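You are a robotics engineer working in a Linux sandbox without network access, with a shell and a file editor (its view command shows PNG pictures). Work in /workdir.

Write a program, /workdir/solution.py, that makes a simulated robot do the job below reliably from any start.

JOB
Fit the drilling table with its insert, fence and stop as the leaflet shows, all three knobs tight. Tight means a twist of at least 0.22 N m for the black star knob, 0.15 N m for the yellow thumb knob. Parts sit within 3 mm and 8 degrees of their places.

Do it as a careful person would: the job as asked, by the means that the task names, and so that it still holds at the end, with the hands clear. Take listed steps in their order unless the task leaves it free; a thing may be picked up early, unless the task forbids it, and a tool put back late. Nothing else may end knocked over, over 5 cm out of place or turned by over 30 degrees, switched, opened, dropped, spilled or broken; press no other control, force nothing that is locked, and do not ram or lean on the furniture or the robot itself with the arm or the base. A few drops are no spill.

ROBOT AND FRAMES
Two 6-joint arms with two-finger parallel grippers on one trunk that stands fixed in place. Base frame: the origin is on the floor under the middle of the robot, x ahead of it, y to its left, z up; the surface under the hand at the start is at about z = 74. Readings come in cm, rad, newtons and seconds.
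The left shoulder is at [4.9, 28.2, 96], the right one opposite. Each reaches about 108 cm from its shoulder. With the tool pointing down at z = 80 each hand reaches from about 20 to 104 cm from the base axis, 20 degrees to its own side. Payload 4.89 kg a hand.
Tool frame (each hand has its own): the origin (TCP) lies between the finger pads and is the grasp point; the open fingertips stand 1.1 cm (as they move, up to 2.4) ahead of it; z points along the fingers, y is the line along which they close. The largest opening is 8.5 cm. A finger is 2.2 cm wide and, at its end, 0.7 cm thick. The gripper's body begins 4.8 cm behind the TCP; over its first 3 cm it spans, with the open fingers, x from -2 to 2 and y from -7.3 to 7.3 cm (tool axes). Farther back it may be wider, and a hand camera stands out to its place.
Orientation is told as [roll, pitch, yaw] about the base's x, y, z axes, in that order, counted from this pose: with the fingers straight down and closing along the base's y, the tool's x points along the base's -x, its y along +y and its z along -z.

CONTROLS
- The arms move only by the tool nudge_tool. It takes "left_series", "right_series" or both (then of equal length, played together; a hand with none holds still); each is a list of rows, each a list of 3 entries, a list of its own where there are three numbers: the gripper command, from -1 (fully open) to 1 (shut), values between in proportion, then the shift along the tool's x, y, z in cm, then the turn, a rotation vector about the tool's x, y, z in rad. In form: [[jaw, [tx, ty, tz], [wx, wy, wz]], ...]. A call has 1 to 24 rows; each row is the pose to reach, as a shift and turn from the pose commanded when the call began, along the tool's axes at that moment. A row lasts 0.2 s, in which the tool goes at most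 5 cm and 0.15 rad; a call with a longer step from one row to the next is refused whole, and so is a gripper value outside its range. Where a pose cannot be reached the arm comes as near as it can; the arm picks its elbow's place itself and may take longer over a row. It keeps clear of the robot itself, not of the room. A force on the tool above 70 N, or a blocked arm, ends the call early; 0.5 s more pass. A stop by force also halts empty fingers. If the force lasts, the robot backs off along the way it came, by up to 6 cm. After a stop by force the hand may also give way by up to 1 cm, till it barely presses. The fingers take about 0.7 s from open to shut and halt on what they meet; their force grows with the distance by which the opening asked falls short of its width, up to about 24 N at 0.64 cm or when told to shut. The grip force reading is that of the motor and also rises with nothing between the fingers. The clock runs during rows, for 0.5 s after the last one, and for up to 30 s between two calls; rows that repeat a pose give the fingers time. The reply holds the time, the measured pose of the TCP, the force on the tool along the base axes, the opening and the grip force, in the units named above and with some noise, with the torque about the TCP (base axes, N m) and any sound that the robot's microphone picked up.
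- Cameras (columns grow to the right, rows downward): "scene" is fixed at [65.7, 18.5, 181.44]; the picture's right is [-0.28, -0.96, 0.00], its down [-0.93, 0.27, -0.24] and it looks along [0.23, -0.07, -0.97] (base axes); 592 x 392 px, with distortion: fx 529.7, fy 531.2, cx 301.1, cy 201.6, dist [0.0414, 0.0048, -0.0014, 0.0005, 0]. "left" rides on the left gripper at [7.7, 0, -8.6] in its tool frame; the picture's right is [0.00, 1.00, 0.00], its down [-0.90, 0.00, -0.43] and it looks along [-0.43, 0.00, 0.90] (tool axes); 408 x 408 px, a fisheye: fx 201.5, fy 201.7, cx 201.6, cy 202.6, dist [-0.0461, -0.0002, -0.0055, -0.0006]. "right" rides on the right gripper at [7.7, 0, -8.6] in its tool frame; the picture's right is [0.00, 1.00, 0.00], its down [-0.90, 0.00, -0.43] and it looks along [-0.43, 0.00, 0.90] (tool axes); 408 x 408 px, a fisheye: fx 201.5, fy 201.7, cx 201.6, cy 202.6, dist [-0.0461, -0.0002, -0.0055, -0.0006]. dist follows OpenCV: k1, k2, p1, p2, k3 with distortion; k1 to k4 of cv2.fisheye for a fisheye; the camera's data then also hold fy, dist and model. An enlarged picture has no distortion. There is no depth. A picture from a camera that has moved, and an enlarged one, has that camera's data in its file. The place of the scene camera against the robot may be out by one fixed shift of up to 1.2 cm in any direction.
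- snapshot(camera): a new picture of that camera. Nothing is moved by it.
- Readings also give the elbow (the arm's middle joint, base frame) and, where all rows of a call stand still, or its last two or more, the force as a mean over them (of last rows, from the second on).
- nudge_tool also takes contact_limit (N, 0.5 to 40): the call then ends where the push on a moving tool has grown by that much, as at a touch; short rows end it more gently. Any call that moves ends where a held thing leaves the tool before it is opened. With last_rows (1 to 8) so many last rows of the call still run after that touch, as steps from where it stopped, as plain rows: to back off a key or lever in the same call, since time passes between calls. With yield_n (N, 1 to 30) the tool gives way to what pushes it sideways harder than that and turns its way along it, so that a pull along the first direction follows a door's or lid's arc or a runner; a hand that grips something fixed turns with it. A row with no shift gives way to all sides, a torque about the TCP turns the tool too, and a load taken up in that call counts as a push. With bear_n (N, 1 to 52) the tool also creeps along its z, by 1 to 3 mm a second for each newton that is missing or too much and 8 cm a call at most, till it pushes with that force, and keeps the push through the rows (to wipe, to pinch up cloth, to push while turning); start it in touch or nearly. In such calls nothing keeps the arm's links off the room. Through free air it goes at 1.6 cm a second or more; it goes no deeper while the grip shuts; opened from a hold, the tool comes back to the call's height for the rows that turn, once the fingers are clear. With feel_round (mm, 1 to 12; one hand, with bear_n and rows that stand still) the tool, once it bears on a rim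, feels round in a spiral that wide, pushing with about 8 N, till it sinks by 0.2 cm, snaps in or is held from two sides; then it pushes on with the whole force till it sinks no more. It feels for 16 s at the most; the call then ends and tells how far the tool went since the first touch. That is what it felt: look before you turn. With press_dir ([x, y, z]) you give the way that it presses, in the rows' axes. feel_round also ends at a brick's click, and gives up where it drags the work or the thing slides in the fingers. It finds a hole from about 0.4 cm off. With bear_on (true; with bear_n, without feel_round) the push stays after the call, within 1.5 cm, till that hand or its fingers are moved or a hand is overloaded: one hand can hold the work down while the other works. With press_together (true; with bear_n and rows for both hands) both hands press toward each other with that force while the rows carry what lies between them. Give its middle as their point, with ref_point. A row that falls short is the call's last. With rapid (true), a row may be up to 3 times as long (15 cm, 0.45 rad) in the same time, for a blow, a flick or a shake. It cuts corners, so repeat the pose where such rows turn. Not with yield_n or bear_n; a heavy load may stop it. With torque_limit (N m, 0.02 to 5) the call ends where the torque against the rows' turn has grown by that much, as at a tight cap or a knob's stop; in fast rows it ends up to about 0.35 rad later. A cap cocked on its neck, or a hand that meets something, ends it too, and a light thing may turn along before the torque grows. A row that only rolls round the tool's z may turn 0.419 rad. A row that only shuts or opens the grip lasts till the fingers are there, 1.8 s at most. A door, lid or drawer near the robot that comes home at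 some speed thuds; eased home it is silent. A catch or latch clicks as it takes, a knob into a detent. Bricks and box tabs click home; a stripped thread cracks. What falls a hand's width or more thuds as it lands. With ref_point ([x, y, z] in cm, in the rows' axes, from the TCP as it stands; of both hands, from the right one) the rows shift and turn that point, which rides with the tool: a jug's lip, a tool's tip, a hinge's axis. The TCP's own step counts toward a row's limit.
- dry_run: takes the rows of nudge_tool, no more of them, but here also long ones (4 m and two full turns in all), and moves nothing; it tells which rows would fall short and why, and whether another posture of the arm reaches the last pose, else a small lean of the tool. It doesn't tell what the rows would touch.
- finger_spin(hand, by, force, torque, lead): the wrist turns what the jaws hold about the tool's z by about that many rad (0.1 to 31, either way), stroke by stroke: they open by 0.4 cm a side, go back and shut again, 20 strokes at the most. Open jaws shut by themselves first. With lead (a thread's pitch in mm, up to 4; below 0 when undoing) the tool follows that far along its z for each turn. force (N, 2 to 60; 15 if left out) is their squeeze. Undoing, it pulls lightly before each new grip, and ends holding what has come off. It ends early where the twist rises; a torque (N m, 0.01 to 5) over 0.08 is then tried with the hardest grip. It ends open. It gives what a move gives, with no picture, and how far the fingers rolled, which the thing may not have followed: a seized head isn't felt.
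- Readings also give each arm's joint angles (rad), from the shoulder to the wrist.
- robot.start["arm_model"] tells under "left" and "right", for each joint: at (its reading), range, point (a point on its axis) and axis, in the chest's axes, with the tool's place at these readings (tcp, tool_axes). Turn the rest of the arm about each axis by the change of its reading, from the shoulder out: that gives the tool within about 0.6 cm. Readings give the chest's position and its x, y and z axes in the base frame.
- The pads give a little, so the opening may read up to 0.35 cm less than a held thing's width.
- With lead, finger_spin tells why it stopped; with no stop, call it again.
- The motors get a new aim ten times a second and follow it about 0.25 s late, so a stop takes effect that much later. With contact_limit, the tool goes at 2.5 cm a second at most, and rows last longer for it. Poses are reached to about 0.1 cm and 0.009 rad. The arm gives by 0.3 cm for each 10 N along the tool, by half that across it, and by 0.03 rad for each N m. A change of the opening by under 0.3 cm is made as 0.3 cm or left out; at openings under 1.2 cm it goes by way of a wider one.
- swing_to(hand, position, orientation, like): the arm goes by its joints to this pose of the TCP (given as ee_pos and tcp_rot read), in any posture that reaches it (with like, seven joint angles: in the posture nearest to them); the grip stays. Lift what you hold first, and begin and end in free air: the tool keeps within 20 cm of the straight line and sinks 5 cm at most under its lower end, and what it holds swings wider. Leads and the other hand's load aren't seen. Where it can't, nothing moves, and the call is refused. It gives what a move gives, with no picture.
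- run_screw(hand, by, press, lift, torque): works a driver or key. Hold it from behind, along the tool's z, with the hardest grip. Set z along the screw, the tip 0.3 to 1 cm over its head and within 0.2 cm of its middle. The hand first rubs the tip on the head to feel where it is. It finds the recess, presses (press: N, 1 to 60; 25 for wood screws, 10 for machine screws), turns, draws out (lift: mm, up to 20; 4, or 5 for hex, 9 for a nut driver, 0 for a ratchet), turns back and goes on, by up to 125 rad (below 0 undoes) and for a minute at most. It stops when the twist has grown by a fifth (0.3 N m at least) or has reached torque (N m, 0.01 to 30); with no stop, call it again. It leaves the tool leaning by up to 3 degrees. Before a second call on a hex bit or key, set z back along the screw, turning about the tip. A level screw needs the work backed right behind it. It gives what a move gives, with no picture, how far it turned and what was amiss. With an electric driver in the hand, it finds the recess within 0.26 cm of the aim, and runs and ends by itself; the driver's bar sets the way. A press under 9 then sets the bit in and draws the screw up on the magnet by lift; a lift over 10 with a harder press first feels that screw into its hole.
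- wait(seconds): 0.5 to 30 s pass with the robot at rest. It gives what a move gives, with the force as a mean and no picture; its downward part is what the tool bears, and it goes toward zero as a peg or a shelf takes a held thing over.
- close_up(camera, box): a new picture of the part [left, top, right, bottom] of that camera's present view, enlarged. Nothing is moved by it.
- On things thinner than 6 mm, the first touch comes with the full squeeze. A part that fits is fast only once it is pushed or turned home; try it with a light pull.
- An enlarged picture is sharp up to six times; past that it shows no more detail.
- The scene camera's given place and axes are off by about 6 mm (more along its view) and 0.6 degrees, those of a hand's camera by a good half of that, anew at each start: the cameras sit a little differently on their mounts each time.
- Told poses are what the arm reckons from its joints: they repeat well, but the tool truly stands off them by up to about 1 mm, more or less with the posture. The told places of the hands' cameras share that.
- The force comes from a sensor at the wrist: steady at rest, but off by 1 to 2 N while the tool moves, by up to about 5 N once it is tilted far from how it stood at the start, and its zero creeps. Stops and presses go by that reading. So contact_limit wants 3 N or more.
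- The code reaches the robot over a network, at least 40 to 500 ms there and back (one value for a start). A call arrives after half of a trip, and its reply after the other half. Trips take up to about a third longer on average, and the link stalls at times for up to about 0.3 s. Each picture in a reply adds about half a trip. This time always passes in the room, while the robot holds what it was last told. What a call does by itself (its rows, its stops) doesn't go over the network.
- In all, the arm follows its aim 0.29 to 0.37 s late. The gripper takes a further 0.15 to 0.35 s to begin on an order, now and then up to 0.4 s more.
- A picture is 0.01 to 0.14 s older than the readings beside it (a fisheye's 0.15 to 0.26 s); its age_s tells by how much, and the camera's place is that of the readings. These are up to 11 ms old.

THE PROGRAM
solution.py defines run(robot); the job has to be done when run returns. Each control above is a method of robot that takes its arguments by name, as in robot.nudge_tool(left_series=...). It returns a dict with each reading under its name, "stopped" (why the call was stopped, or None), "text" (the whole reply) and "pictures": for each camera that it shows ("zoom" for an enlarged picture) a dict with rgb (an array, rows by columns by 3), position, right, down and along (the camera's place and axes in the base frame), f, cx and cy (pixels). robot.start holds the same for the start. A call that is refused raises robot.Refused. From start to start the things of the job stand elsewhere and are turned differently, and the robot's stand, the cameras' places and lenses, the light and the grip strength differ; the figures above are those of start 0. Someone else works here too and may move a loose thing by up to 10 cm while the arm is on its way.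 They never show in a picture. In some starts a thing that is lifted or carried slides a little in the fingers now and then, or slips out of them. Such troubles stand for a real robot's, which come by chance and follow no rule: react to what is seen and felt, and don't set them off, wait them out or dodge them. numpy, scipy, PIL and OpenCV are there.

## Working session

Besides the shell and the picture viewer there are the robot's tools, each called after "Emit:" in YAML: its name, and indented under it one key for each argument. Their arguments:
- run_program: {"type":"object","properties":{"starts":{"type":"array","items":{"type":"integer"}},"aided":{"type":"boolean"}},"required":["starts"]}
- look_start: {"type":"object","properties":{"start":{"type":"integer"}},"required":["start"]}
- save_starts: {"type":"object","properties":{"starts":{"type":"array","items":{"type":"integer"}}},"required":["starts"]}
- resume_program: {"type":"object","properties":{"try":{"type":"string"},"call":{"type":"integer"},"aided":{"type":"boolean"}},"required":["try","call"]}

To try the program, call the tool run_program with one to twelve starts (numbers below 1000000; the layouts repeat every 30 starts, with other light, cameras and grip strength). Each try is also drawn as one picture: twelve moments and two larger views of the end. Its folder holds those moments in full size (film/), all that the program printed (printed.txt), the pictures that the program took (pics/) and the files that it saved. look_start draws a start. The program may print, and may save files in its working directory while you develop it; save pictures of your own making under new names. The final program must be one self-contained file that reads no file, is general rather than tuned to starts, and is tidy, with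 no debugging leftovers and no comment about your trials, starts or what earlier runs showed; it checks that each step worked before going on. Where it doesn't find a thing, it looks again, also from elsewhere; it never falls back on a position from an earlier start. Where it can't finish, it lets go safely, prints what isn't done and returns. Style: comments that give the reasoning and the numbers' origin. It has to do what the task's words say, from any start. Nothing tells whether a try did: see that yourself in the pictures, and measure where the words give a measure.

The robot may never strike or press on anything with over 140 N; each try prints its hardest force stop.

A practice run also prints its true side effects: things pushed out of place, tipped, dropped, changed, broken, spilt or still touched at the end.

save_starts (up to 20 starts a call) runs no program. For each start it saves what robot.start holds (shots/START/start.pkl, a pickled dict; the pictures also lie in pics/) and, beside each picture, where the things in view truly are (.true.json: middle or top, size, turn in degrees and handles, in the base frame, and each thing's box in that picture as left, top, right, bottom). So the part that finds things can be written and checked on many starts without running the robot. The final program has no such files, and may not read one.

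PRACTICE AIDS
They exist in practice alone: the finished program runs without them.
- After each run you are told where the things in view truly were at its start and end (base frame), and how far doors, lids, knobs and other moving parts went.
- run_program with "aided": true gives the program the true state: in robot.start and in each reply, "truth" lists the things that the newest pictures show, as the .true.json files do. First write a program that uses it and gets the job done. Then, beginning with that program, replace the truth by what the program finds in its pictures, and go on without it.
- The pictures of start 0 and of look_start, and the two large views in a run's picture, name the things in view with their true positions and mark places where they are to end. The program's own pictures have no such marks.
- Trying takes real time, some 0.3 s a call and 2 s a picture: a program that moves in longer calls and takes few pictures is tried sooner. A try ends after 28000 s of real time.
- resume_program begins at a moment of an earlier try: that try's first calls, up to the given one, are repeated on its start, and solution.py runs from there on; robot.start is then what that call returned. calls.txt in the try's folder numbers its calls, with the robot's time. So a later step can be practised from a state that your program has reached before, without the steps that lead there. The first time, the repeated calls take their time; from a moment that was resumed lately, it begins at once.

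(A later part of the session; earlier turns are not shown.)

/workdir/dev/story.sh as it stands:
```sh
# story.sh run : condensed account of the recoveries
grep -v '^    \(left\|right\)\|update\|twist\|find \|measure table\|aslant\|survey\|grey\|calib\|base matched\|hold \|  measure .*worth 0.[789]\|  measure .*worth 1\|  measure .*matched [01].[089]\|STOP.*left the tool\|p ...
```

```bash
cd /workdir && sh dev/story.sh 035_start71 | tail -60; wc -l src/*.py
```

```text
  measure insert [84.74 10.77 76.53] yaw 0.340 tilt 0.000 worth 0.12
  make out insert  tilt 0.219 [61.07  8.29 74.75] from [61.4  8.3 76.5] worth 0.84
   74 src/a_base.py
  200 src/b_shapes.py
  361 src/c_vision.py
  166 src/d_hand.py
   74 src/e_grips.py
  684 src/f_job.py
 1559 total
```

```bash
cd /workdir && sh dev/story.sh 035_start70 | tail -60
```

```text
pick insert yaw 1.55 lean 0.00 tilt -0.00
   TRUTH #96 drilling insert [82.4, 30.9, 75.4] -89.0 18
DROP insert at [75.34, 23.74, 83.36]
  make out insert  tilt 0.330 [82.43 30.92 75.48] from [82.  30.9 76.5] worth 0.98
pick insert yaw 1.58 lean 0.00 tilt -0.33
   TRUTH #145 drilling insert [82.2, 30.4, 75.4] -91.0 18
DROP insert at [75.66, 24.69, 84.05]
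  make out insert  tilt 0.325 [82.29 30.46 75.44] from [81.6 30.  76.5] worth 0.98
pick insert yaw 1.56 lean 0.00 tilt -0.30
   TRUTH #194 drilling insert [66.0, 14.8, 77.2] -98.0 0
DROP insert at [61.12, 10.21, 84.1]
  insert proud -0.68
   TRUTH #210 drilling insert [66.5, 15.4, 77.2] -107.0 0
  make out insert  tilt 0.123 [61.09 10.2  74.79] from [60.6 10.1 76.5] worth 0.93
```

```bash
cd /workdir && cat src/f_job.py
```

```text
# -------------------------------------------------------------------------------------- job

BOARD_Z, TABLE_Z = BENCH_Z + BOARD_THICKNESS, BENCH_Z + TABLE_THICKNESS
WORK_X = 65.0          # with the table's middle here, either hand reaches every stud upright
TABLE_Y = 8.0          # about; only for choosing where to put things aside
HIGHEST_Z = TABLE_Z + PIN_HEIGHT + 2.5                 # of a part's middle
BARE_BENCH = np.array([62.0, 0.0, BENCH_Z])
MOST_YAW = 2.4         # of the tool: the wrist has to be able to turn on from there


def on_bench(points):
    """The part of the bench between its front edge and the leaflet that the arms can get to."""
    return (points[..., 0] > 49.5) & (points[..., 0] < 106) & (abs(points[..., 1]) < 64)


class Part:
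    def __init__(self, shape, T):
        self.shape, self.pose = shape, T
        self.base = None         # what it is fitted to, and moves with
        self.lost = False
        self.failed_grips = []   # where it lies now

    @property
    def middle(self):
        return apply(self.pose, self.shape.middle)

    @property
    def extremes(self):
        return apply(self.pose, self.shape.extremes)


class Bench:
    """Knows where everything is, finds it again, and moves the hands about without touching it."""

    def __init__(self, robot):
        self.robot, self.scene, self.parts = robot, Camera('scene'), []
        self.left, self.right = self.hands = Hand(robot, 'left'), Hand(robot, 'right')
        self.measured = {}       # which hand has measured a part since anything was last touched

    def others(self, part):
        return [(p.shape, p.pose) for p in self.parts if p is not part and not p.lost]

    def update(self, part, T):
        log('  update', part.shape.name, fmt(T), 'by', np.round((T - part.pose)[:3, 3], 3))
        for p in self.parts:
            if p.base is part:
                self.update(p, T @ inverse(part.pose) @ p.pose)
        part.pose = T

    # ---------------------------------------------------------------------------- moving

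    def skyline(self, a, b, margin, load=None):
        """The top of the tallest thing within margin of the level line from a to b."""
        points = np.vstack([p.extremes for p in self.parts if p is not load] + [(*a[:2], BOARD_Z)])
        offsets, way = points[:, :2] - a[:2], (b - a)[:2]
        share = np.clip(offsets @ way / (way @ way + 1e-6), 0, 1)
        return points[norm(offsets - share[:, None] * way, axis=1) < margin, 2].max()

    def clearance(self, T, opening, part):
        """The least distance from the hand at T to the bench and to all things but the part."""
        boxes, points = gripper_boxes(opening), apply(T, gripper_points(opening))
        gaps = [points[:, 2].min() - BENCH_Z]
        for shape, P in self.others(part):
            if gaps[0] > 0 and norm((P - T)[:3, 3]) < shape.radius + 30:
                local = apply(inverse(T) @ P, shape.extremes)
                gaps.append(shape.distance(apply(inverse(P), points)).min())
                gaps += [box_distance(local, *box).min() for box in boxes]
        return min(gaps)

    def room_round(self, points, part):
        """The least distance from the points to things, other than the part, that stand above their foot."""
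        points = points[points[:, 2] > points[:, 2].min() + 0.15]
        return min(shape.distance(apply(inverse(P), points)).min() for shape, P in self.others(part)
                   if apply(P, shape.extremes)[:, 2].max() > points[:, 2].min())

    def travel(self, hand, T):
        """Across and down to T, rising as the way demands: hand and load stay 1.5 cm clear of
        everything known, and no higher, so that a load has not far to fall."""
        body = gripper_points(hand.opening)
        if hand.load:
            body = np.vstack([body, apply(hand.held, hand.load.shape.extremes)])
        path = [hand.aim] + between(hand.aim, T, 3.0, 0.11)
        below = max(-(body @ P[2, :3]).min() for P in path)
        lean = max(np.sqrt(1 - min(P[2, 2] ** 2, 1)) for P in path)
        margin = (4 + hand.load.shape.radius if hand.load else 12) + 20 * max(lean - 0.3, 0)
        way, height = [], -np.inf
        for A, B in zip(path, path[1:] + [T]):
            height = max(height, self.skyline(A[:3, 3], B[:3, 3], margin, hand.load) + below + 1.5)
            least = min(hand.aim[2, 3], T[2, 3]) if hand.load else A[2, 3]
            way.append(shifted(A, (max(height, least) - A[2, 3]) * UP))
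        if way[-1][2, 3] > T[2, 3] + 0.5:        # down among things, which may have been moved
            arrived = hand.go(*way) and hand.go(T, step=0.5, still=2, contact_limit=7)
        else:
            arrived = hand.go(*way, T, still=2)
        if not arrived:
            raise Retry('the %s hand was stopped on its way' % hand.name)

    def park(self, hand):
        """Beside the robot, out of the other arm's way and the scene camera's view."""
        T = tool_pose((52, 48 * hand.side, 102))
        if norm((hand.aim - T)[:3, 3]) > 1:
            hand.go(shifted(hand.aim, max(0, 94 - hand.aim[2, 3]) * UP), T)

    def use(self, hand):
        self.park(self.right if hand is self.left else self.left)
        return hand

    def hand_for(self, point):
        return self.use(self.left if point[1] > 3 else self.right)

    # --------------------------------------------------------------------------- looking

    def learn_grey(self, view):
        """The camera's tint, from the bare front part of the bench."""
        grid = BARE_BENCH + [(x, y, 0) for x in range(-10, 11, 2) for y in range(-30, 31, 2)]
        view.camera.grey = np.median(view.tint_at(grid), axis=0)
        log('grey', view.camera.name, view.camera.grey)

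    def scene_view(self, corner=(0, 0), share=1.0):
        size = np.array(self.robot.start['pictures']['scene']['rgb'].shape[1::-1])
        box = np.r_[corner * size, np.add(corner, share) * size].astype(int).tolist()
        return View(self.robot.close_up(camera='scene', box=box)['pictures']['zoom'], self.scene)

    def overviews(self, first=None):
        """Sets of views of the whole bench: the scene camera's, whole and in overlapping tiles
        enlarged 2.4 times; then, for as long as more are wanted, the hands' from place to place."""
        for hand in self.hands:
            self.park(hand)
        corners = product((0, 0.29, 0.58), repeat=2)
        yield [self.scene_view()] + [self.scene_view(corner, 0.42) for corner in corners]
        points = [np.array([x, y, BOARD_Z]) for y in (42, 12, -18, -40) for x in (90, 64)]
        if first is not None:
            yield [self.view_of(self.hand_for(first), first, 30, yaw, 16) for yaw in (0.8, -0.8)]
            points.sort(key=lambda point: norm(point - first))
        for point in points:
            yield [self.view_of(self.hand_for(point), point, 36, 0, 24)]

    def view_of(self, hand, point, distance, yaw, radius, lean=0.0):
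        """Move so that the camera faces the point, fingertips clear of what is there, and look."""
        for more in (0, 0.15, 0.3, 0.45):
            T = hand.viewpoint(point, distance, yaw, lean + more)
            short = self.skyline(T[:3, 3], T[:3, 3], 8) + 4.0 - T[2, 3]
            T = hand.viewpoint(point, distance + 1.3 * max(short, 0), yaw, lean + more)
            if hand.reaches(T):
                break
        self.travel(hand, T)
        return hand.look(point, radius)

    def survey(self, wanted):
        """Find the wanted things, each standing upright at about its given height."""
        for hand in self.hands:
            self.learn_grey(self.view_of(self.use(hand), BARE_BENCH + (0, 10 * hand.side, 0), 36, 0, 14))
            self.park(hand)
        whole = self.scene_view()
        self.learn_grey(whole)
        found = [None] * len(wanted)
        for views in self.overviews():
            for k, (shape, z) in enumerate(wanted):
                if found[k] is None:
                    suited = views[:1] if shape.large else views[1:] or views
                    T = find(shape, suited, on_bench, self.others(None), flat(0, 0, z))
                    if T is not None:
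                        log('survey', shape.name, fmt(T))
                        found[k] = Part(shape, T)
                        self.parts.append(found[k])
            if all(found):
                break
        else:
            raise Failed('the %s was not found' % wanted[found.index(None)][0].name)
        for T in find_boards(whole, on_bench, self.others(None)):
            risers = [flat(*p.pose[:3, 3], yaw_of(T)) for p in found if p.shape is WASHER and norm((p.pose - T)[:2, 3]) < 16]
            self.parts += [Part(BOARD, T)] + [Part(RISER, R) for R in risers]
        return found

    def calibrate(self, hand, table):
        """Find how the hand's camera sits: the table must come out the same from every side."""
        self.use(hand).grip(OPEN)
        if table.lost:
            self.seek(table)
        middle, others = apply(table.pose, (-1, 0, 0)), self.others(table)
        views = [self.view_of(hand, middle, 25, yaw, 17, lean)
                 for yaw, lean in ((-1.5, 0), (-0.7, 0.3), (0, 0), (0.7, -0.3), (1.5, 0))]
        hand.camera.mount = np.eye(4)
        T = search(TABLE, views[2], turned_about(TABLE, table.pose, 0.07), 3, others)[0]
        for reach in (1.0, 0.5, 0.2):
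            T, matched = refine(TABLE, T, views, LEVEL, reach, others, calibrate=True)
        log('calib', hand.name, fmt(T), matched, np.round(hand.camera.mount[:3, 3], 2), np.round(rotvec(hand.camera.mount[:3, :3]), 4))
        if matched < 0.85:
            hand.camera.mount, table.lost = np.eye(4), True
            raise Retry('the table does not look the same from all sides')
        self.update(table, T)
        self.measured[table] = hand

    def correct_scene(self, error):
        """The scene camera is out by up to 2.5 cm, and by much the same everywhere: move it, and all
        that only it has placed. A larger error means that the table was moved instead."""
        if norm(error) < 3:
            self.scene.mount = pose(error @ View(self.robot.start['pictures']['scene'], self.scene).told[:3, :3])
            for part in self.parts:
                if part not in self.measured:
                    part.pose = shifted(part.pose, error)

    def measure(self, hand, part):
        """Look at a part from two sides; returns whether it is there."""
        shape, others, views, T = part.shape, self.others(part), [], part.pose
        doubt = LEVEL if shape is TABLE or part.base else UPRIGHT
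        for yaw, room in ((0.45, 3.5), (-0.45, 1.5)):
            views.append(self.view_of(hand, apply(T, shape.middle), 16 + 0.65 * shape.radius, yaw, shape.radius + room))
            T, worth = search(shape, views[-1], turned_about(shape, T, 0.1), room - 0.5, others, doubt)
            log('  measure', shape.name, fmt(T), 'worth %.2f' % worth)
            if worth < 0.55:
                return False
        for reach in (0.5, 0.15):
            T, matched = refine(shape, T, views, doubt, reach, others)
        if doubt is UPRIGHT:                     # it may have come to rest aslant
            aslant, better = refine(shape, refine(shape, T, views, FREE, 0.5, others)[0], views, FREE, 0.15, others)
            log('  aslant', fmt(aslant), 'matched %.2f' % better)
            if better > matched + 0.06 or (tilt_of(T) > 0.05 and better >= matched):
                T, matched = aslant, better
        log('  measure', shape.name, fmt(T), 'matched %.2f' % matched)
        if matched > 0.68:
            self.update(part, T)
            self.measured[part] = hand
        return matched > 0.68

    def make_out(self, part, place):
        """Look at a place from three sides for the part, any way up; returns its worth and pose."""
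        shape, others, hand, first = part.shape, self.others(part), self.hand_for(place), place
        views, sightings, room = [], [], shape.radius + 4.5
        for yaw in (0, 0.9, -0.9):               # its height is not known until the sight lines cross
            views.append(self.view_of(hand, place, 19 + 0.65 * shape.radius, yaw, room))
            near = likely_places(shape, views[-1], place[2], lambda p: norm(p - place, axis=-1) < room, others, 3)
            near.sort(key=lambda found: 0.03 * norm(found[1] - place) - found[0])
            sightings.append(near[0][1] if near else place)
            place = np.clip(crossing(views, sightings), first - room, first + room)
            place[2] = np.clip(crossing(views, sightings)[2], BENCH_Z + 0.5 * shape.middle[2], HIGHEST_Z)
        T, worth = find_tumbled(shape, views, place, others)
        log('  make out', shape.name, fmt(T), np.round(apply(T, shape.middle), 2), 'from', np.round(first, 1), np.round(place, 1), 'worth %.2f' % worth)
        if shape is TABLE:
            return worth, flat(*T[:2, 3], TABLE_Z, yaw_of(T))
        # Of the poses that look the same, keep the one nearest to how the part stood.
        flips = [np.eye(3)] + [turn((np.pi, 0, 0))] * (shape in (INSERT, WASHER))
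        spins = turns(round(2 * np.pi / (shape.period or 2 * np.pi)))
        same = [T @ pose(shape.middle, turn((0, 0, a)) @ R) @ pose(-shape.middle) for R in flips for a in spins]
        T = max(same, key=lambda P: 9 * P[2, 2] + np.trace(P[:3, :3].T @ part.pose[:3, :3]))
        if tilt_of(T) < 0.05:                    # within what three views can tell
            T = flat(*apply(T, shape.middle), yaw_of(T)) @ pose(-shape.middle)
        return worth, T

    def seek(self, part):
        """Find a part that is not where it was: in each overview, the three likeliest new places are
        looked at closely. Places near to where it was last come first."""
        shape, last, tried = part.shape, np.r_[part.middle[:2], TABLE_Z], []
        for hand in self.hands:
            hand.grip(OPEN)
        for views in self.overviews(last):
            places = [found for view in views
                      for found in likely_places(shape, view, TABLE_Z, on_bench, self.others(part), 4)]
            places.sort(key=lambda found: 0.005 * norm(found[1] - last) - found[0])
            log('  seek', shape.name, [(round(float(p), 2), np.round(q, 0)[:2].tolist()) for p, q in places[:8]])
            best, best_worth, enough = None, 0.7, len(tried) + 3
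            for promise, place in places:
                if promise > 0.2 and len(tried) < enough and all(norm(place - p) > 2 for p in tried):
                    tried.append(place)
                    worth, T = self.make_out(part, place)
                    if worth > best_worth:
                        best, best_worth = T, worth
                    if worth > 0.83:
                        break
            if best is not None:
                self.update(part, best)
                part.lost = False
                if tilt_of(best) > 0.45:         # good enough to stand it up by
                    self.measured[part] = self.hand_for(part.middle)
< truncated lines 277-401 >
...guesses = [T, slipped(0.4), slipped(0.8), slipped(1.2), search(shape, view, swung, 1.2, others, loose, axes)[0]]
        # Seen face on, a swing can look like a slide; the slide is the likelier.
        slid, better = max((refine(shape, P, [view], loose, 0.15, others, axes) for P in guesses),
                           key=lambda fit: fit[1] - 0.4 * tilt_of(inverse(T) @ fit[0]))
        change = inverse(T) @ slid
        log('  hold fits %.2f %.2f' % (matched, better), np.round(axes.T @ (slid - T)[:3, 3], 2), np.round(rotvec(slid[:3, :3] @ T[:3, :3].T) @ axes, 3))
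        if better > matched + 0.1 or (better > matched - 0.02 and (norm(change[:3, 3]) > 0.2 or tilt_of(change) * shape.radius > 0.15)):
            T, matched = slid, better
        hand.held, part.pose = inverse(hand.tool) @ T, T
        log('  hold', shape.name, np.round((hand.held - before)[:3, 3], 2), np.round(rotvec(hand.held[:3, :3] @ before[:3, :3].T), 3), 'matched %.2f' % matched)
        if matched < 0.45:
            hand.held = before
            hand.play([hand.aim] * 2)            # tells whether it is still there at all
            raise Retry('the %s is not seen well in the fingers' % shape.name)

    def set_down(self, hand, rest=np.eye(3)):
        """Put the load on a free bit of the bench, turned by rest from upright, and let go."""
        part, places, upright = hand.load, [], rest[2, 2] > 0.99
        height = BENCH_Z - (part.shape.extremes @ rest[2]).min()
        # Near the robot and well beside the table, a hand can lean any way to take the part again.
        for x, aside, yaw in product((60, 68), (38, 32, 44, 26), np.arange(-3, 3.1, 0.5)):
            P = flat(x, TABLE_Y + hand.side * aside, height, yaw) @ pose(rotation=rest)
            T = P @ inverse(hand.held)
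            if abs(tool_yaw(T)) < 1.7 and self.skyline(P[:3, 3], P[:3, 3], part.shape.radius + 6, part) <= BOARD_Z:
                facing = abs(yaw_of(P)) * (part.shape in (INSERT, FENCE, STOP)) if upright else P[0, 2]
                places.append((0.2 * (x + abs(aside - 37)) + abs(tool_yaw(T)) / 2 + facing, T))
        for _, T in sorted(places, key=lambda place: place[0]):
            if self.clearance(shifted(T, 1.5 * UP), hand.gap + 1.5, part) > 0.9 and hand.reaches(T):
                break
        else:
            raise Failed('there is no room to put the %s down' % part.shape.name)
        resting = T @ hand.held
        self.travel(hand, shifted(T, 1.5 * UP))
        self.check_hold(hand)
        hand.go(shifted(resting @ inverse(hand.held), 0.8 * UP))
        hand.feel_to(shifted(resting @ inverse(hand.held), -0.8 * UP))
        log('  set down', fmt(part.pose), 'left %.2f' % (part.pose[2, 3] - height))
        hand.release(1.5)
        part.pose = resting
        hand.go(hand.aim @ pose((0, 0, -3)), step=1.0)
        hand.rise(5)

    def let_go(self):
        """After a mishap: put down what is held, and get the hands up and away from things."""
        self.measured.clear()
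        for hand in self.hands:
            try:
                if hand.load:
                    self.set_down(hand)
            except (Retry, Failed) as reason:
                print('And then', reason)
            if hand.load:
                hand.load.lost = True
                hand.feel_to(shifted(hand.aim, (BENCH_Z - hand.aim[2, 3]) * UP))
            if hand.load or hand.aim[2, 3] < 90:
                hand.release(0.8)
                hand.rise(max(90 - hand.aim[2, 3], 3))


class Job(Handling):
    """The steps of the leaflet."""

    def draw_near(self, table):
        """Two fingers spread in the pocket pull on its front wall, either side of the notch. The
        table leaves along its own axis, so that it brushes neither board beside it."""
        hand = self.locate(table, self.left)
        if table.pose[0, 3] > WORK_X + 3:
            self.measured.clear()
            hand.grip(2.0)
            G = table.pose @ tool_pose((POCKET_X - 1.2, 0, fingertip_reach(2.0) - 1.1))
            self.travel(hand, shifted(G, 1.6 * UP))
            hand.feel_to(G)
            if hand.tool[2, 3] > G[2, 3] + 0.7:
                raise Retry('the fingers missed the pocket')
            pull = (WORK_X - table.pose[0, 3]) * table.pose[:3, 0]
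            hand.go(shifted(hand.aim, pull - 0.4 * table.pose[:3, 0]), shifted(hand.aim, pull), step=1.0)
            hand.rise(4)
            self.update(table, shifted(table.pose, pull))
            self.locate(table, hand)
        if table.pose[0, 3] > WORK_X + 3:
            raise Retry('the table did not come along')

    def push_back(self, table):
        """The open fingers push on the table's front edge, which keeps it from turning."""
        hand = self.locate(table, self.left)
        if (inverse(table.pose) @ self.table_home)[0, 3] > 0.25:
            self.measured.clear()
            hand.grip(OPEN)
            fingers = tool_pose((-TABLE_HALF_DEPTH - 1.1, 0, fingertip_reach(OPEN) - 1.6))
            self.travel(hand, table.pose @ pose((-1, 0, 0)) @ fingers)
            hand.go(table.pose @ fingers, self.table_home @ pose((0.12, 0, 0)) @ fingers, step=0.5, contact_limit=40)
            self.update(table, flat(*(hand.tool @ inverse(fingers))[:2, 3], TABLE_Z, tool_yaw(hand.tool)))
            hand.go(shifted(hand.aim, (-1, 0, 0)), shifted(hand.aim, (-1, 0, 12)))
            self.locate(table, hand)
        log('HOME', fmt(inverse(self.table_home) @ table.pose))
        if (inverse(table.pose) @ self.table_home)[0, 3] > 1:
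            raise Retry('the table is not back in its place')

    def seat(self, hand, base, offset):
        """Bring the load to offset on base, straight down from just above where the two meet."""
        part = hand.load
        shape, fit, came = part.shape, FITS[part.shape], yaw_of(part.pose)

        def over(height, standoff=0.0):
            goal = base.pose @ pose(np.add(offset, (-standoff, 0, height)))
            if shape in (WASHER, STAR, THUMB):
                askew = wrap(fit.yaw - tool_yaw(goal @ inverse(hand.held)))
            else:
                askew = shape.period * round(wrap(came - yaw_of(goal)) / shape.period)
            return goal @ flat(0, 0, 0, askew) @ inverse(hand.held)

        self.travel(hand, over(fit.entry + 1.5, fit.standoff))
        for attempt in range(3):
            T, matched = refine(base.shape, base.pose, [hand.look(base.middle, 20)], LEVEL, 0.6, self.others(base))
            log('  base matched %.2f' % matched, np.round((T - base.pose)[:3, 3], 2), '%.3f' % (yaw_of(T) - yaw_of(base.pose)))
            if matched < 0.5:
                raise Retry('the %s has moved' % base.shape.name)
            if attempt or norm((T - base.pose)[:3, 3]) > 0.2:
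                self.update(base, T)
            self.check_hold(hand)
            hand.settle_at(over(fit.entry + 0.4))
            # An edge may catch on the chamfer: first press lightly, then feel round for the hole.
            for help_it in ({}, {'force': 8}, {'force': 8, 'feel_round': 3}):
                if help_it:
                    hand.press_down(**help_it)
                if not help_it or fit.slack / 2 < hand.tool[2, 3] - over(0)[2, 3] < fit.entry - 0.5:
                    hand.feel_to(shifted(hand.aim, (over(-0.2) - hand.aim)[2, 3] * UP))
                if hand.tool[2, 3] - over(0)[2, 3] > fit.slack:
                    self.check_hold(hand)        # it may only have slid down in the fingers
                left = hand.tool[2, 3] - over(0)[2, 3]
                log('  lowered', shape.name, len(help_it), 'left %.2f' % left, np.round((hand.tool - over(0))[:2, 3], 3))
                if left < fit.slack:
                    hand.release(0.4 if shape is INSERT else 0.8)
                    part.pose = over(0) @ hand.held
                    hand.rise(fit.entry + 2.5)
                    return
            hand.rise(over(fit.entry + 1.5)[2, 3] - hand.aim[2, 3], still=3)
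        raise Retry('the %s does not go on' % shape.name)

    def insert_is_home(self, insert, table):
        """An insert in its pocket has no edges of its own to see, so it is pressed home and its height
        is felt, at two opposite corners. 5 N make the arm give by 0.15 cm, which its readings show."""
        hand = self.locate(table, self.left)
        self.measured.clear()
        hand.grip(SHUT)
        for x, y in ((1.2, 1.5), (-1.2, -1.5)):
            G = table.pose @ tool_pose((POCKET_X + x, y, fingertip_reach(0)))
            self.travel(hand, shifted(G, 2 * UP))
            if hand.feel_to(shifted(G, -0.7 * UP)):
                hand.press_down(6)
            proud = hand.tool[2, 3] - G[2, 3]
            log('  insert proud %.2f' % proud)
            hand.rise(2)
            if abs(proud) > 0.2:
                return False
        insert.pose = table.pose @ flat(POCKET_X, 0, -INSERT_HEIGHT)
        return True

    def in_place(self, part, base, offset, above=0.0):
        """By the job's own measure of 3 mm and 8 degrees; up to above higher will do."""
        T = inverse(base.pose) @ part.pose
        off = T[:3, 3] - offset
        askew = abs(yaw_of(T)) if part.shape in (FENCE, STOP) else 0
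        log('PLACE', part.shape.name, np.round(off, 2), 'tilt %.3f askew %.3f' % (tilt_of(T), askew))
        return norm(off[:2]) < 0.3 and -0.3 < off[2] < 0.3 + above and max(tilt_of(T), askew) < np.radians(8)

    def put(self, part, base, offset):
        """One round towards having the part at offset on base; returns whether it is there. A knob
        is there when it stands on its thread."""
        travel = THREADS[part.shape].travel if part.shape in THREADS else 0.0
        if part.shape is INSERT and norm((part.middle - apply(base.pose, offset))[:2]) < 2:
            if self.insert_is_home(part, base):
                return True
            part.lost = True
        if part.lost:
            self.seek(part)
        if norm((part.middle - apply(base.pose, offset))[:2]) > 4:
            self.worker = self.hand_for(part.middle)
        hand = self.locate(base, self.worker)
        self.locate(part, hand)
        if self.in_place(part, base, offset, travel):
            return True
        way = self.fitting_grip(hand, part)
        if way:
            self.pick(hand, part, *way)
            self.seat(hand, base, np.add(offset, travel * UP))
        elif way := self.rescue_grip(hand, part):
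            self.pick(hand, part, *way[:2])
            self.set_down(hand, way[2])
        else:
            self.drag(hand, part)
        return False

    def tighten(self, knob, base, offset):
        """Run a knob that stands on its thread down and tight; then check its twist and its height."""
        shape, thread, hand = knob.shape, THREADS[knob.shape], self.worker
        self.measured.clear()
        # The pads lie on the head's flats, and end at its underside, clear of the fence's wall.
        yaw = wrap(yaw_of(knob.pose), shape.period)
        width = FITTING_GRIPS[shape][0].width
        G = tool_pose((*apply(base.pose, offset)[:2], knob.pose[2, 3] + shape.neck + fingertip_reach(width)), yaw)
        hand.grip(width + 1.2)
        self.travel(hand, shifted(G, 2 * UP))
        hand.settle_at(shifted(G, 1.8 * UP), 0.04)
        if hand.feel_to(G):
            raise Retry('the fingers met something above the %s' % shape.name)
        for _ in range(5):                       # a call does about 2.7 turns of the 6 that it takes
            hand.spin(thread.torque, thread.pitch)
            if hand.stopped:
                break
        twist = hand.try_twist(0.8 * thread.torque) if hand.stopped else 0.0
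        hand.grip(width + 1.5)
        hand.rise(4)
        knob.pose = shifted(knob.pose, (apply(base.pose, offset)[2] - knob.pose[2, 3]) * UP)
        self.locate(base, hand)
        self.locate(knob, hand)
        if twist < 1.15 * thread.tight or not self.in_place(knob, base, offset):
            raise Retry('the %s is not down and tight (%.2f N m)' % (shape.name, twist))

    def fit(self, part, base, offset):
        for _ in range(8):
            if self.put(part, base, offset):
                break
        else:
            raise Failed('the %s could not be fitted' % part.shape.name)
        if part.shape in THREADS:
            self.tighten(part, base, offset)
        part.base, part.lost = base, False
        part.pose = flat(*part.pose[:2, 3], apply(base.pose, offset)[2], yaw_of(part.pose))

    def attempt(self, step, *arguments):
        for _ in range(6):
            try:
                return step(*arguments)
            except (Retry, self.robot.Refused) as reason:
                print('Trying again:', reason)
                log('RETRY', reason)
                self.let_go()
        raise Failed('trying again did not help')

    def prepare(self):
        """Find everything and bring the table within reach; returns the parts."""
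        table, *parts = self.survey(
            [(TABLE, TABLE_Z), (FENCE, BOARD_Z), (STOP, BOARD_Z), (INSERT, BOARD_Z), (THUMB, BOARD_Z)]
            + [(STAR, BOARD_Z)] * 2 + [(WASHER, BOARD_Z + RISER_HEIGHT)] * 2)
        roughly = table.middle
        self.attempt(self.calibrate, self.left, table)
        self.correct_scene(table.middle - roughly)
        self.table_home, self.worker = table.pose, self.left
        self.attempt(self.draw_near, table)
        self.attempt(self.calibrate, self.right, table)
        return table, *parts

    def run(self, to_do):
        """Work off the list of steps; what is left in it has not been done."""
        table, fence, stop, insert, thumb, star, other_star, washer, other_washer = self.prepare()
        stop_z = FENCE_HEIGHT - TAB_UNDERSIDE
        for part, base, offset in ((insert, table, (POCKET_X, 0, -INSERT_HEIGHT)),
                                   (fence, table, (STUD_X - HOLE_X, 0, 0)),
                                   (washer, table, (STUD_X, STUD_Y, FOOT_HEIGHT)),
                                   (other_washer, table, (STUD_X, -STUD_Y, FOOT_HEIGHT)),
                                   (star, table, (STUD_X, STUD_Y, FOOT_HEIGHT + WASHER_HEIGHT)),
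                                   (other_star, table, (STUD_X, -STUD_Y, FOOT_HEIGHT + WASHER_HEIGHT)),
                                   (stop, fence, (0, PIN_Y, stop_z)),
                                   (thumb, fence, (0, PIN_Y, stop_z + STOP_HEIGHT))):
            self.attempt(self.fit, part, base, offset)
            to_do.pop(0)
        self.attempt(self.push_back, table)
        to_do.pop(0)


def run(robot):
    robot = Watch(robot)
    job = Job(robot)
    robot.job = job
    to_do = ['insert', 'fence', 'left washer', 'right washer', 'left star knob', 'right star knob',
             'stop', 'thumb knob', 'table back in its place']
    try:
        job.run(to_do)
    except (Failed, Retry, robot.Refused) as reason:
        print('Stopped: %s. Not done: %s.' % (reason, ', '.join(to_do)))
        job.let_go()
    for hand in job.hands:
        job.park(hand)
```

```bash
cd /workdir && cat runs/035_start71/log.txt | tail -40; ls runs/035_start71; cat runs/035_start71/printed.txt | tail
```

```text
  update table [65.05  8.36 76.5 ] yaw -0.011 tilt 0.000 by [ 0.046 -0.035 -0.   ]
    left t=74.3 [ 52.01  48.05 102.01] F [0.3 0.2 0.1] gap 1.95  
    right t=75.5 [ 52.01 -48.01 102.04] F [ 0.9 -0.1 -0.7] gap 8.51  
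    right t=80.7 [63.77 11.52 90.43] F [ 0.8 -0.2 -0.1] gap 8.51  
    right t=81.9 [63.82 11.53 90.45] F [ 0.8  0.  -0.3] gap 8.51  
    right t=85.5 [58.6  12.99 88.92] F [ 0.2 -1.2 -0.2] gap 8.51  
    right t=89.1 [60.87  8.38 90.43] F [ 0.7 -0.4 -0.7] gap 8.51  
    right t=92.7 [64.9   9.14 90.8 ] F [-0.2  0.6  0.1] gap 8.51  
    right t=96.3 [63.79  5.26 90.53] F [ 0.7 -0.4 -0.3] gap 8.51  
calib right [65.01  8.37 76.5 ] yaw -0.010 tilt 0.000 1.0 [ 0.4  -0.39  0.08] [-0.0002 -0.0001 -0.0016]
  update table [65.01  8.37 76.5 ] yaw -0.010 tilt 0.000 by [-0.036  0.014  0.   ]
    right t=100.5 [ 51.91 -48.01 102.03] F [ 0.9  0.2 -0.5] gap 8.51  
    left t=105.0 [61.52  6.74 91.92] F [0.3 0.6 0.7] gap 1.95  
  measure table [65.06  8.37 76.5 ] yaw -0.010 tilt 0.000 worth 1.00
    left t=108.5 [61.69 10.08 91.92] F [ 0.2 -0.2  0.2] gap 1.95  
  measure table [65.06  8.34 76.5 ] yaw -0.011 tilt 0.000 worth 1.00
  measure table [65.06  8.36 76.5 ] yaw -0.011 tilt 0.000 matched 1.00
  update table [65.06  8.36 76.5 ] yaw -0.011 tilt 0.000 by [ 0.045 -0.015  0.   ]
    left t=112.1 [81.84  8.35 83.42] F [0.1 0.2 0.2] gap 1.95  
  measure insert [84.74 10.77 76.53] yaw 0.340 tilt 0.000 worth 0.12
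    left t=114.5 [81.83  8.34 83.42] F [0.1 0.6 0.2] gap 8.51  
    right t=115.8 [ 51.95 -47.97 102.02] F [0.7 0.5 0.2] gap 8.51  
    left t=119.7 [ 52.02  47.96 102.07] F [ 0.2 -0.3  0. ] gap 8.51  
  seek insert [(0.64, [61.0, 8.0]), (0.66, [87.0, 35.0]), (0.66, [87.0, 35.0]), (0.62, [61.0, 8.0]), (0.62, [61.0, 8.0]), (0.63, [87.0, 35.0]), (0.38, [64.0, 7.0]), (0.35, [64.0, 7.0])]
    left t=125.6 [59.89  8.37 87.04] F [ 0.2  0.6 -0.3] gap 8.51  
    left t=129.1 [60.24  7.35 87.07] F [-0.2  0.6  0.2] gap 8.51  
    left t=134.2 [60.22  9.68 87.11] F [ 0.2 -0.3 -0.1] gap 8.51  
  make out insert [61.14  8.16 74.08] yaw 3.132 tilt 0.219 [61.07  8.29 74.75] from [61.4  8.3 76.5] [61.1  8.5 76.4] worth 0.84
  update insert [61.14  8.16 74.08] yaw -0.009 tilt 0.219 by [-21.011  -0.222  -0.818]
    left t=146.4 [60.84  8.28 82.66] F [ 0.   0.5 -0.1] gap 8.51  
  measure insert [61.02  8.35 74.08] yaw -0.042 tilt 0.219 worth 0.78
    left t=149.9 [60.81  8.64 82.65] F [-0.1  0.2 -0.2] gap 8.51  
  measure insert [61.02  8.31 74.04] yaw -0.004 tilt 0.219 worth 0.74
  aslant [60.93  8.56 74.21] yaw 0.059 tilt 0.183 matched 0.89
  measure insert [60.93  8.56 74.21] yaw 0.059 tilt 0.183 matched 0.89
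  update insert [60.93  8.56 74.21] yaw 0.059 tilt 0.183 by [-0.218  0.395  0.125]
PLACE insert [-0.13  0.16 -0.89] tilt 0.183 askew 0.000
    left t=153.5 [60.81  8.64 82.65] F [-0.1  0.2 -0.1] gap 8.51  
    left t=154.5 [60.8   8.65 89.99] F [-0.2  0.1 -0.5] gap 8.51  
    left t=157.8 [ 51.91  47.98 102.03] F [-0.2  0.1  0.2] gap 8.51  
calls.txt
film
film.png
log.txt
pics
printed.txt
solution.py
tumble0100.pkl
{'insert': 3, 'stop': 4}
Stopped: there is no way to get at the insert. Not done: insert, fence, left washer, right washer, left star knob, right star knob, stop, thumb knob, table back in its place.
```

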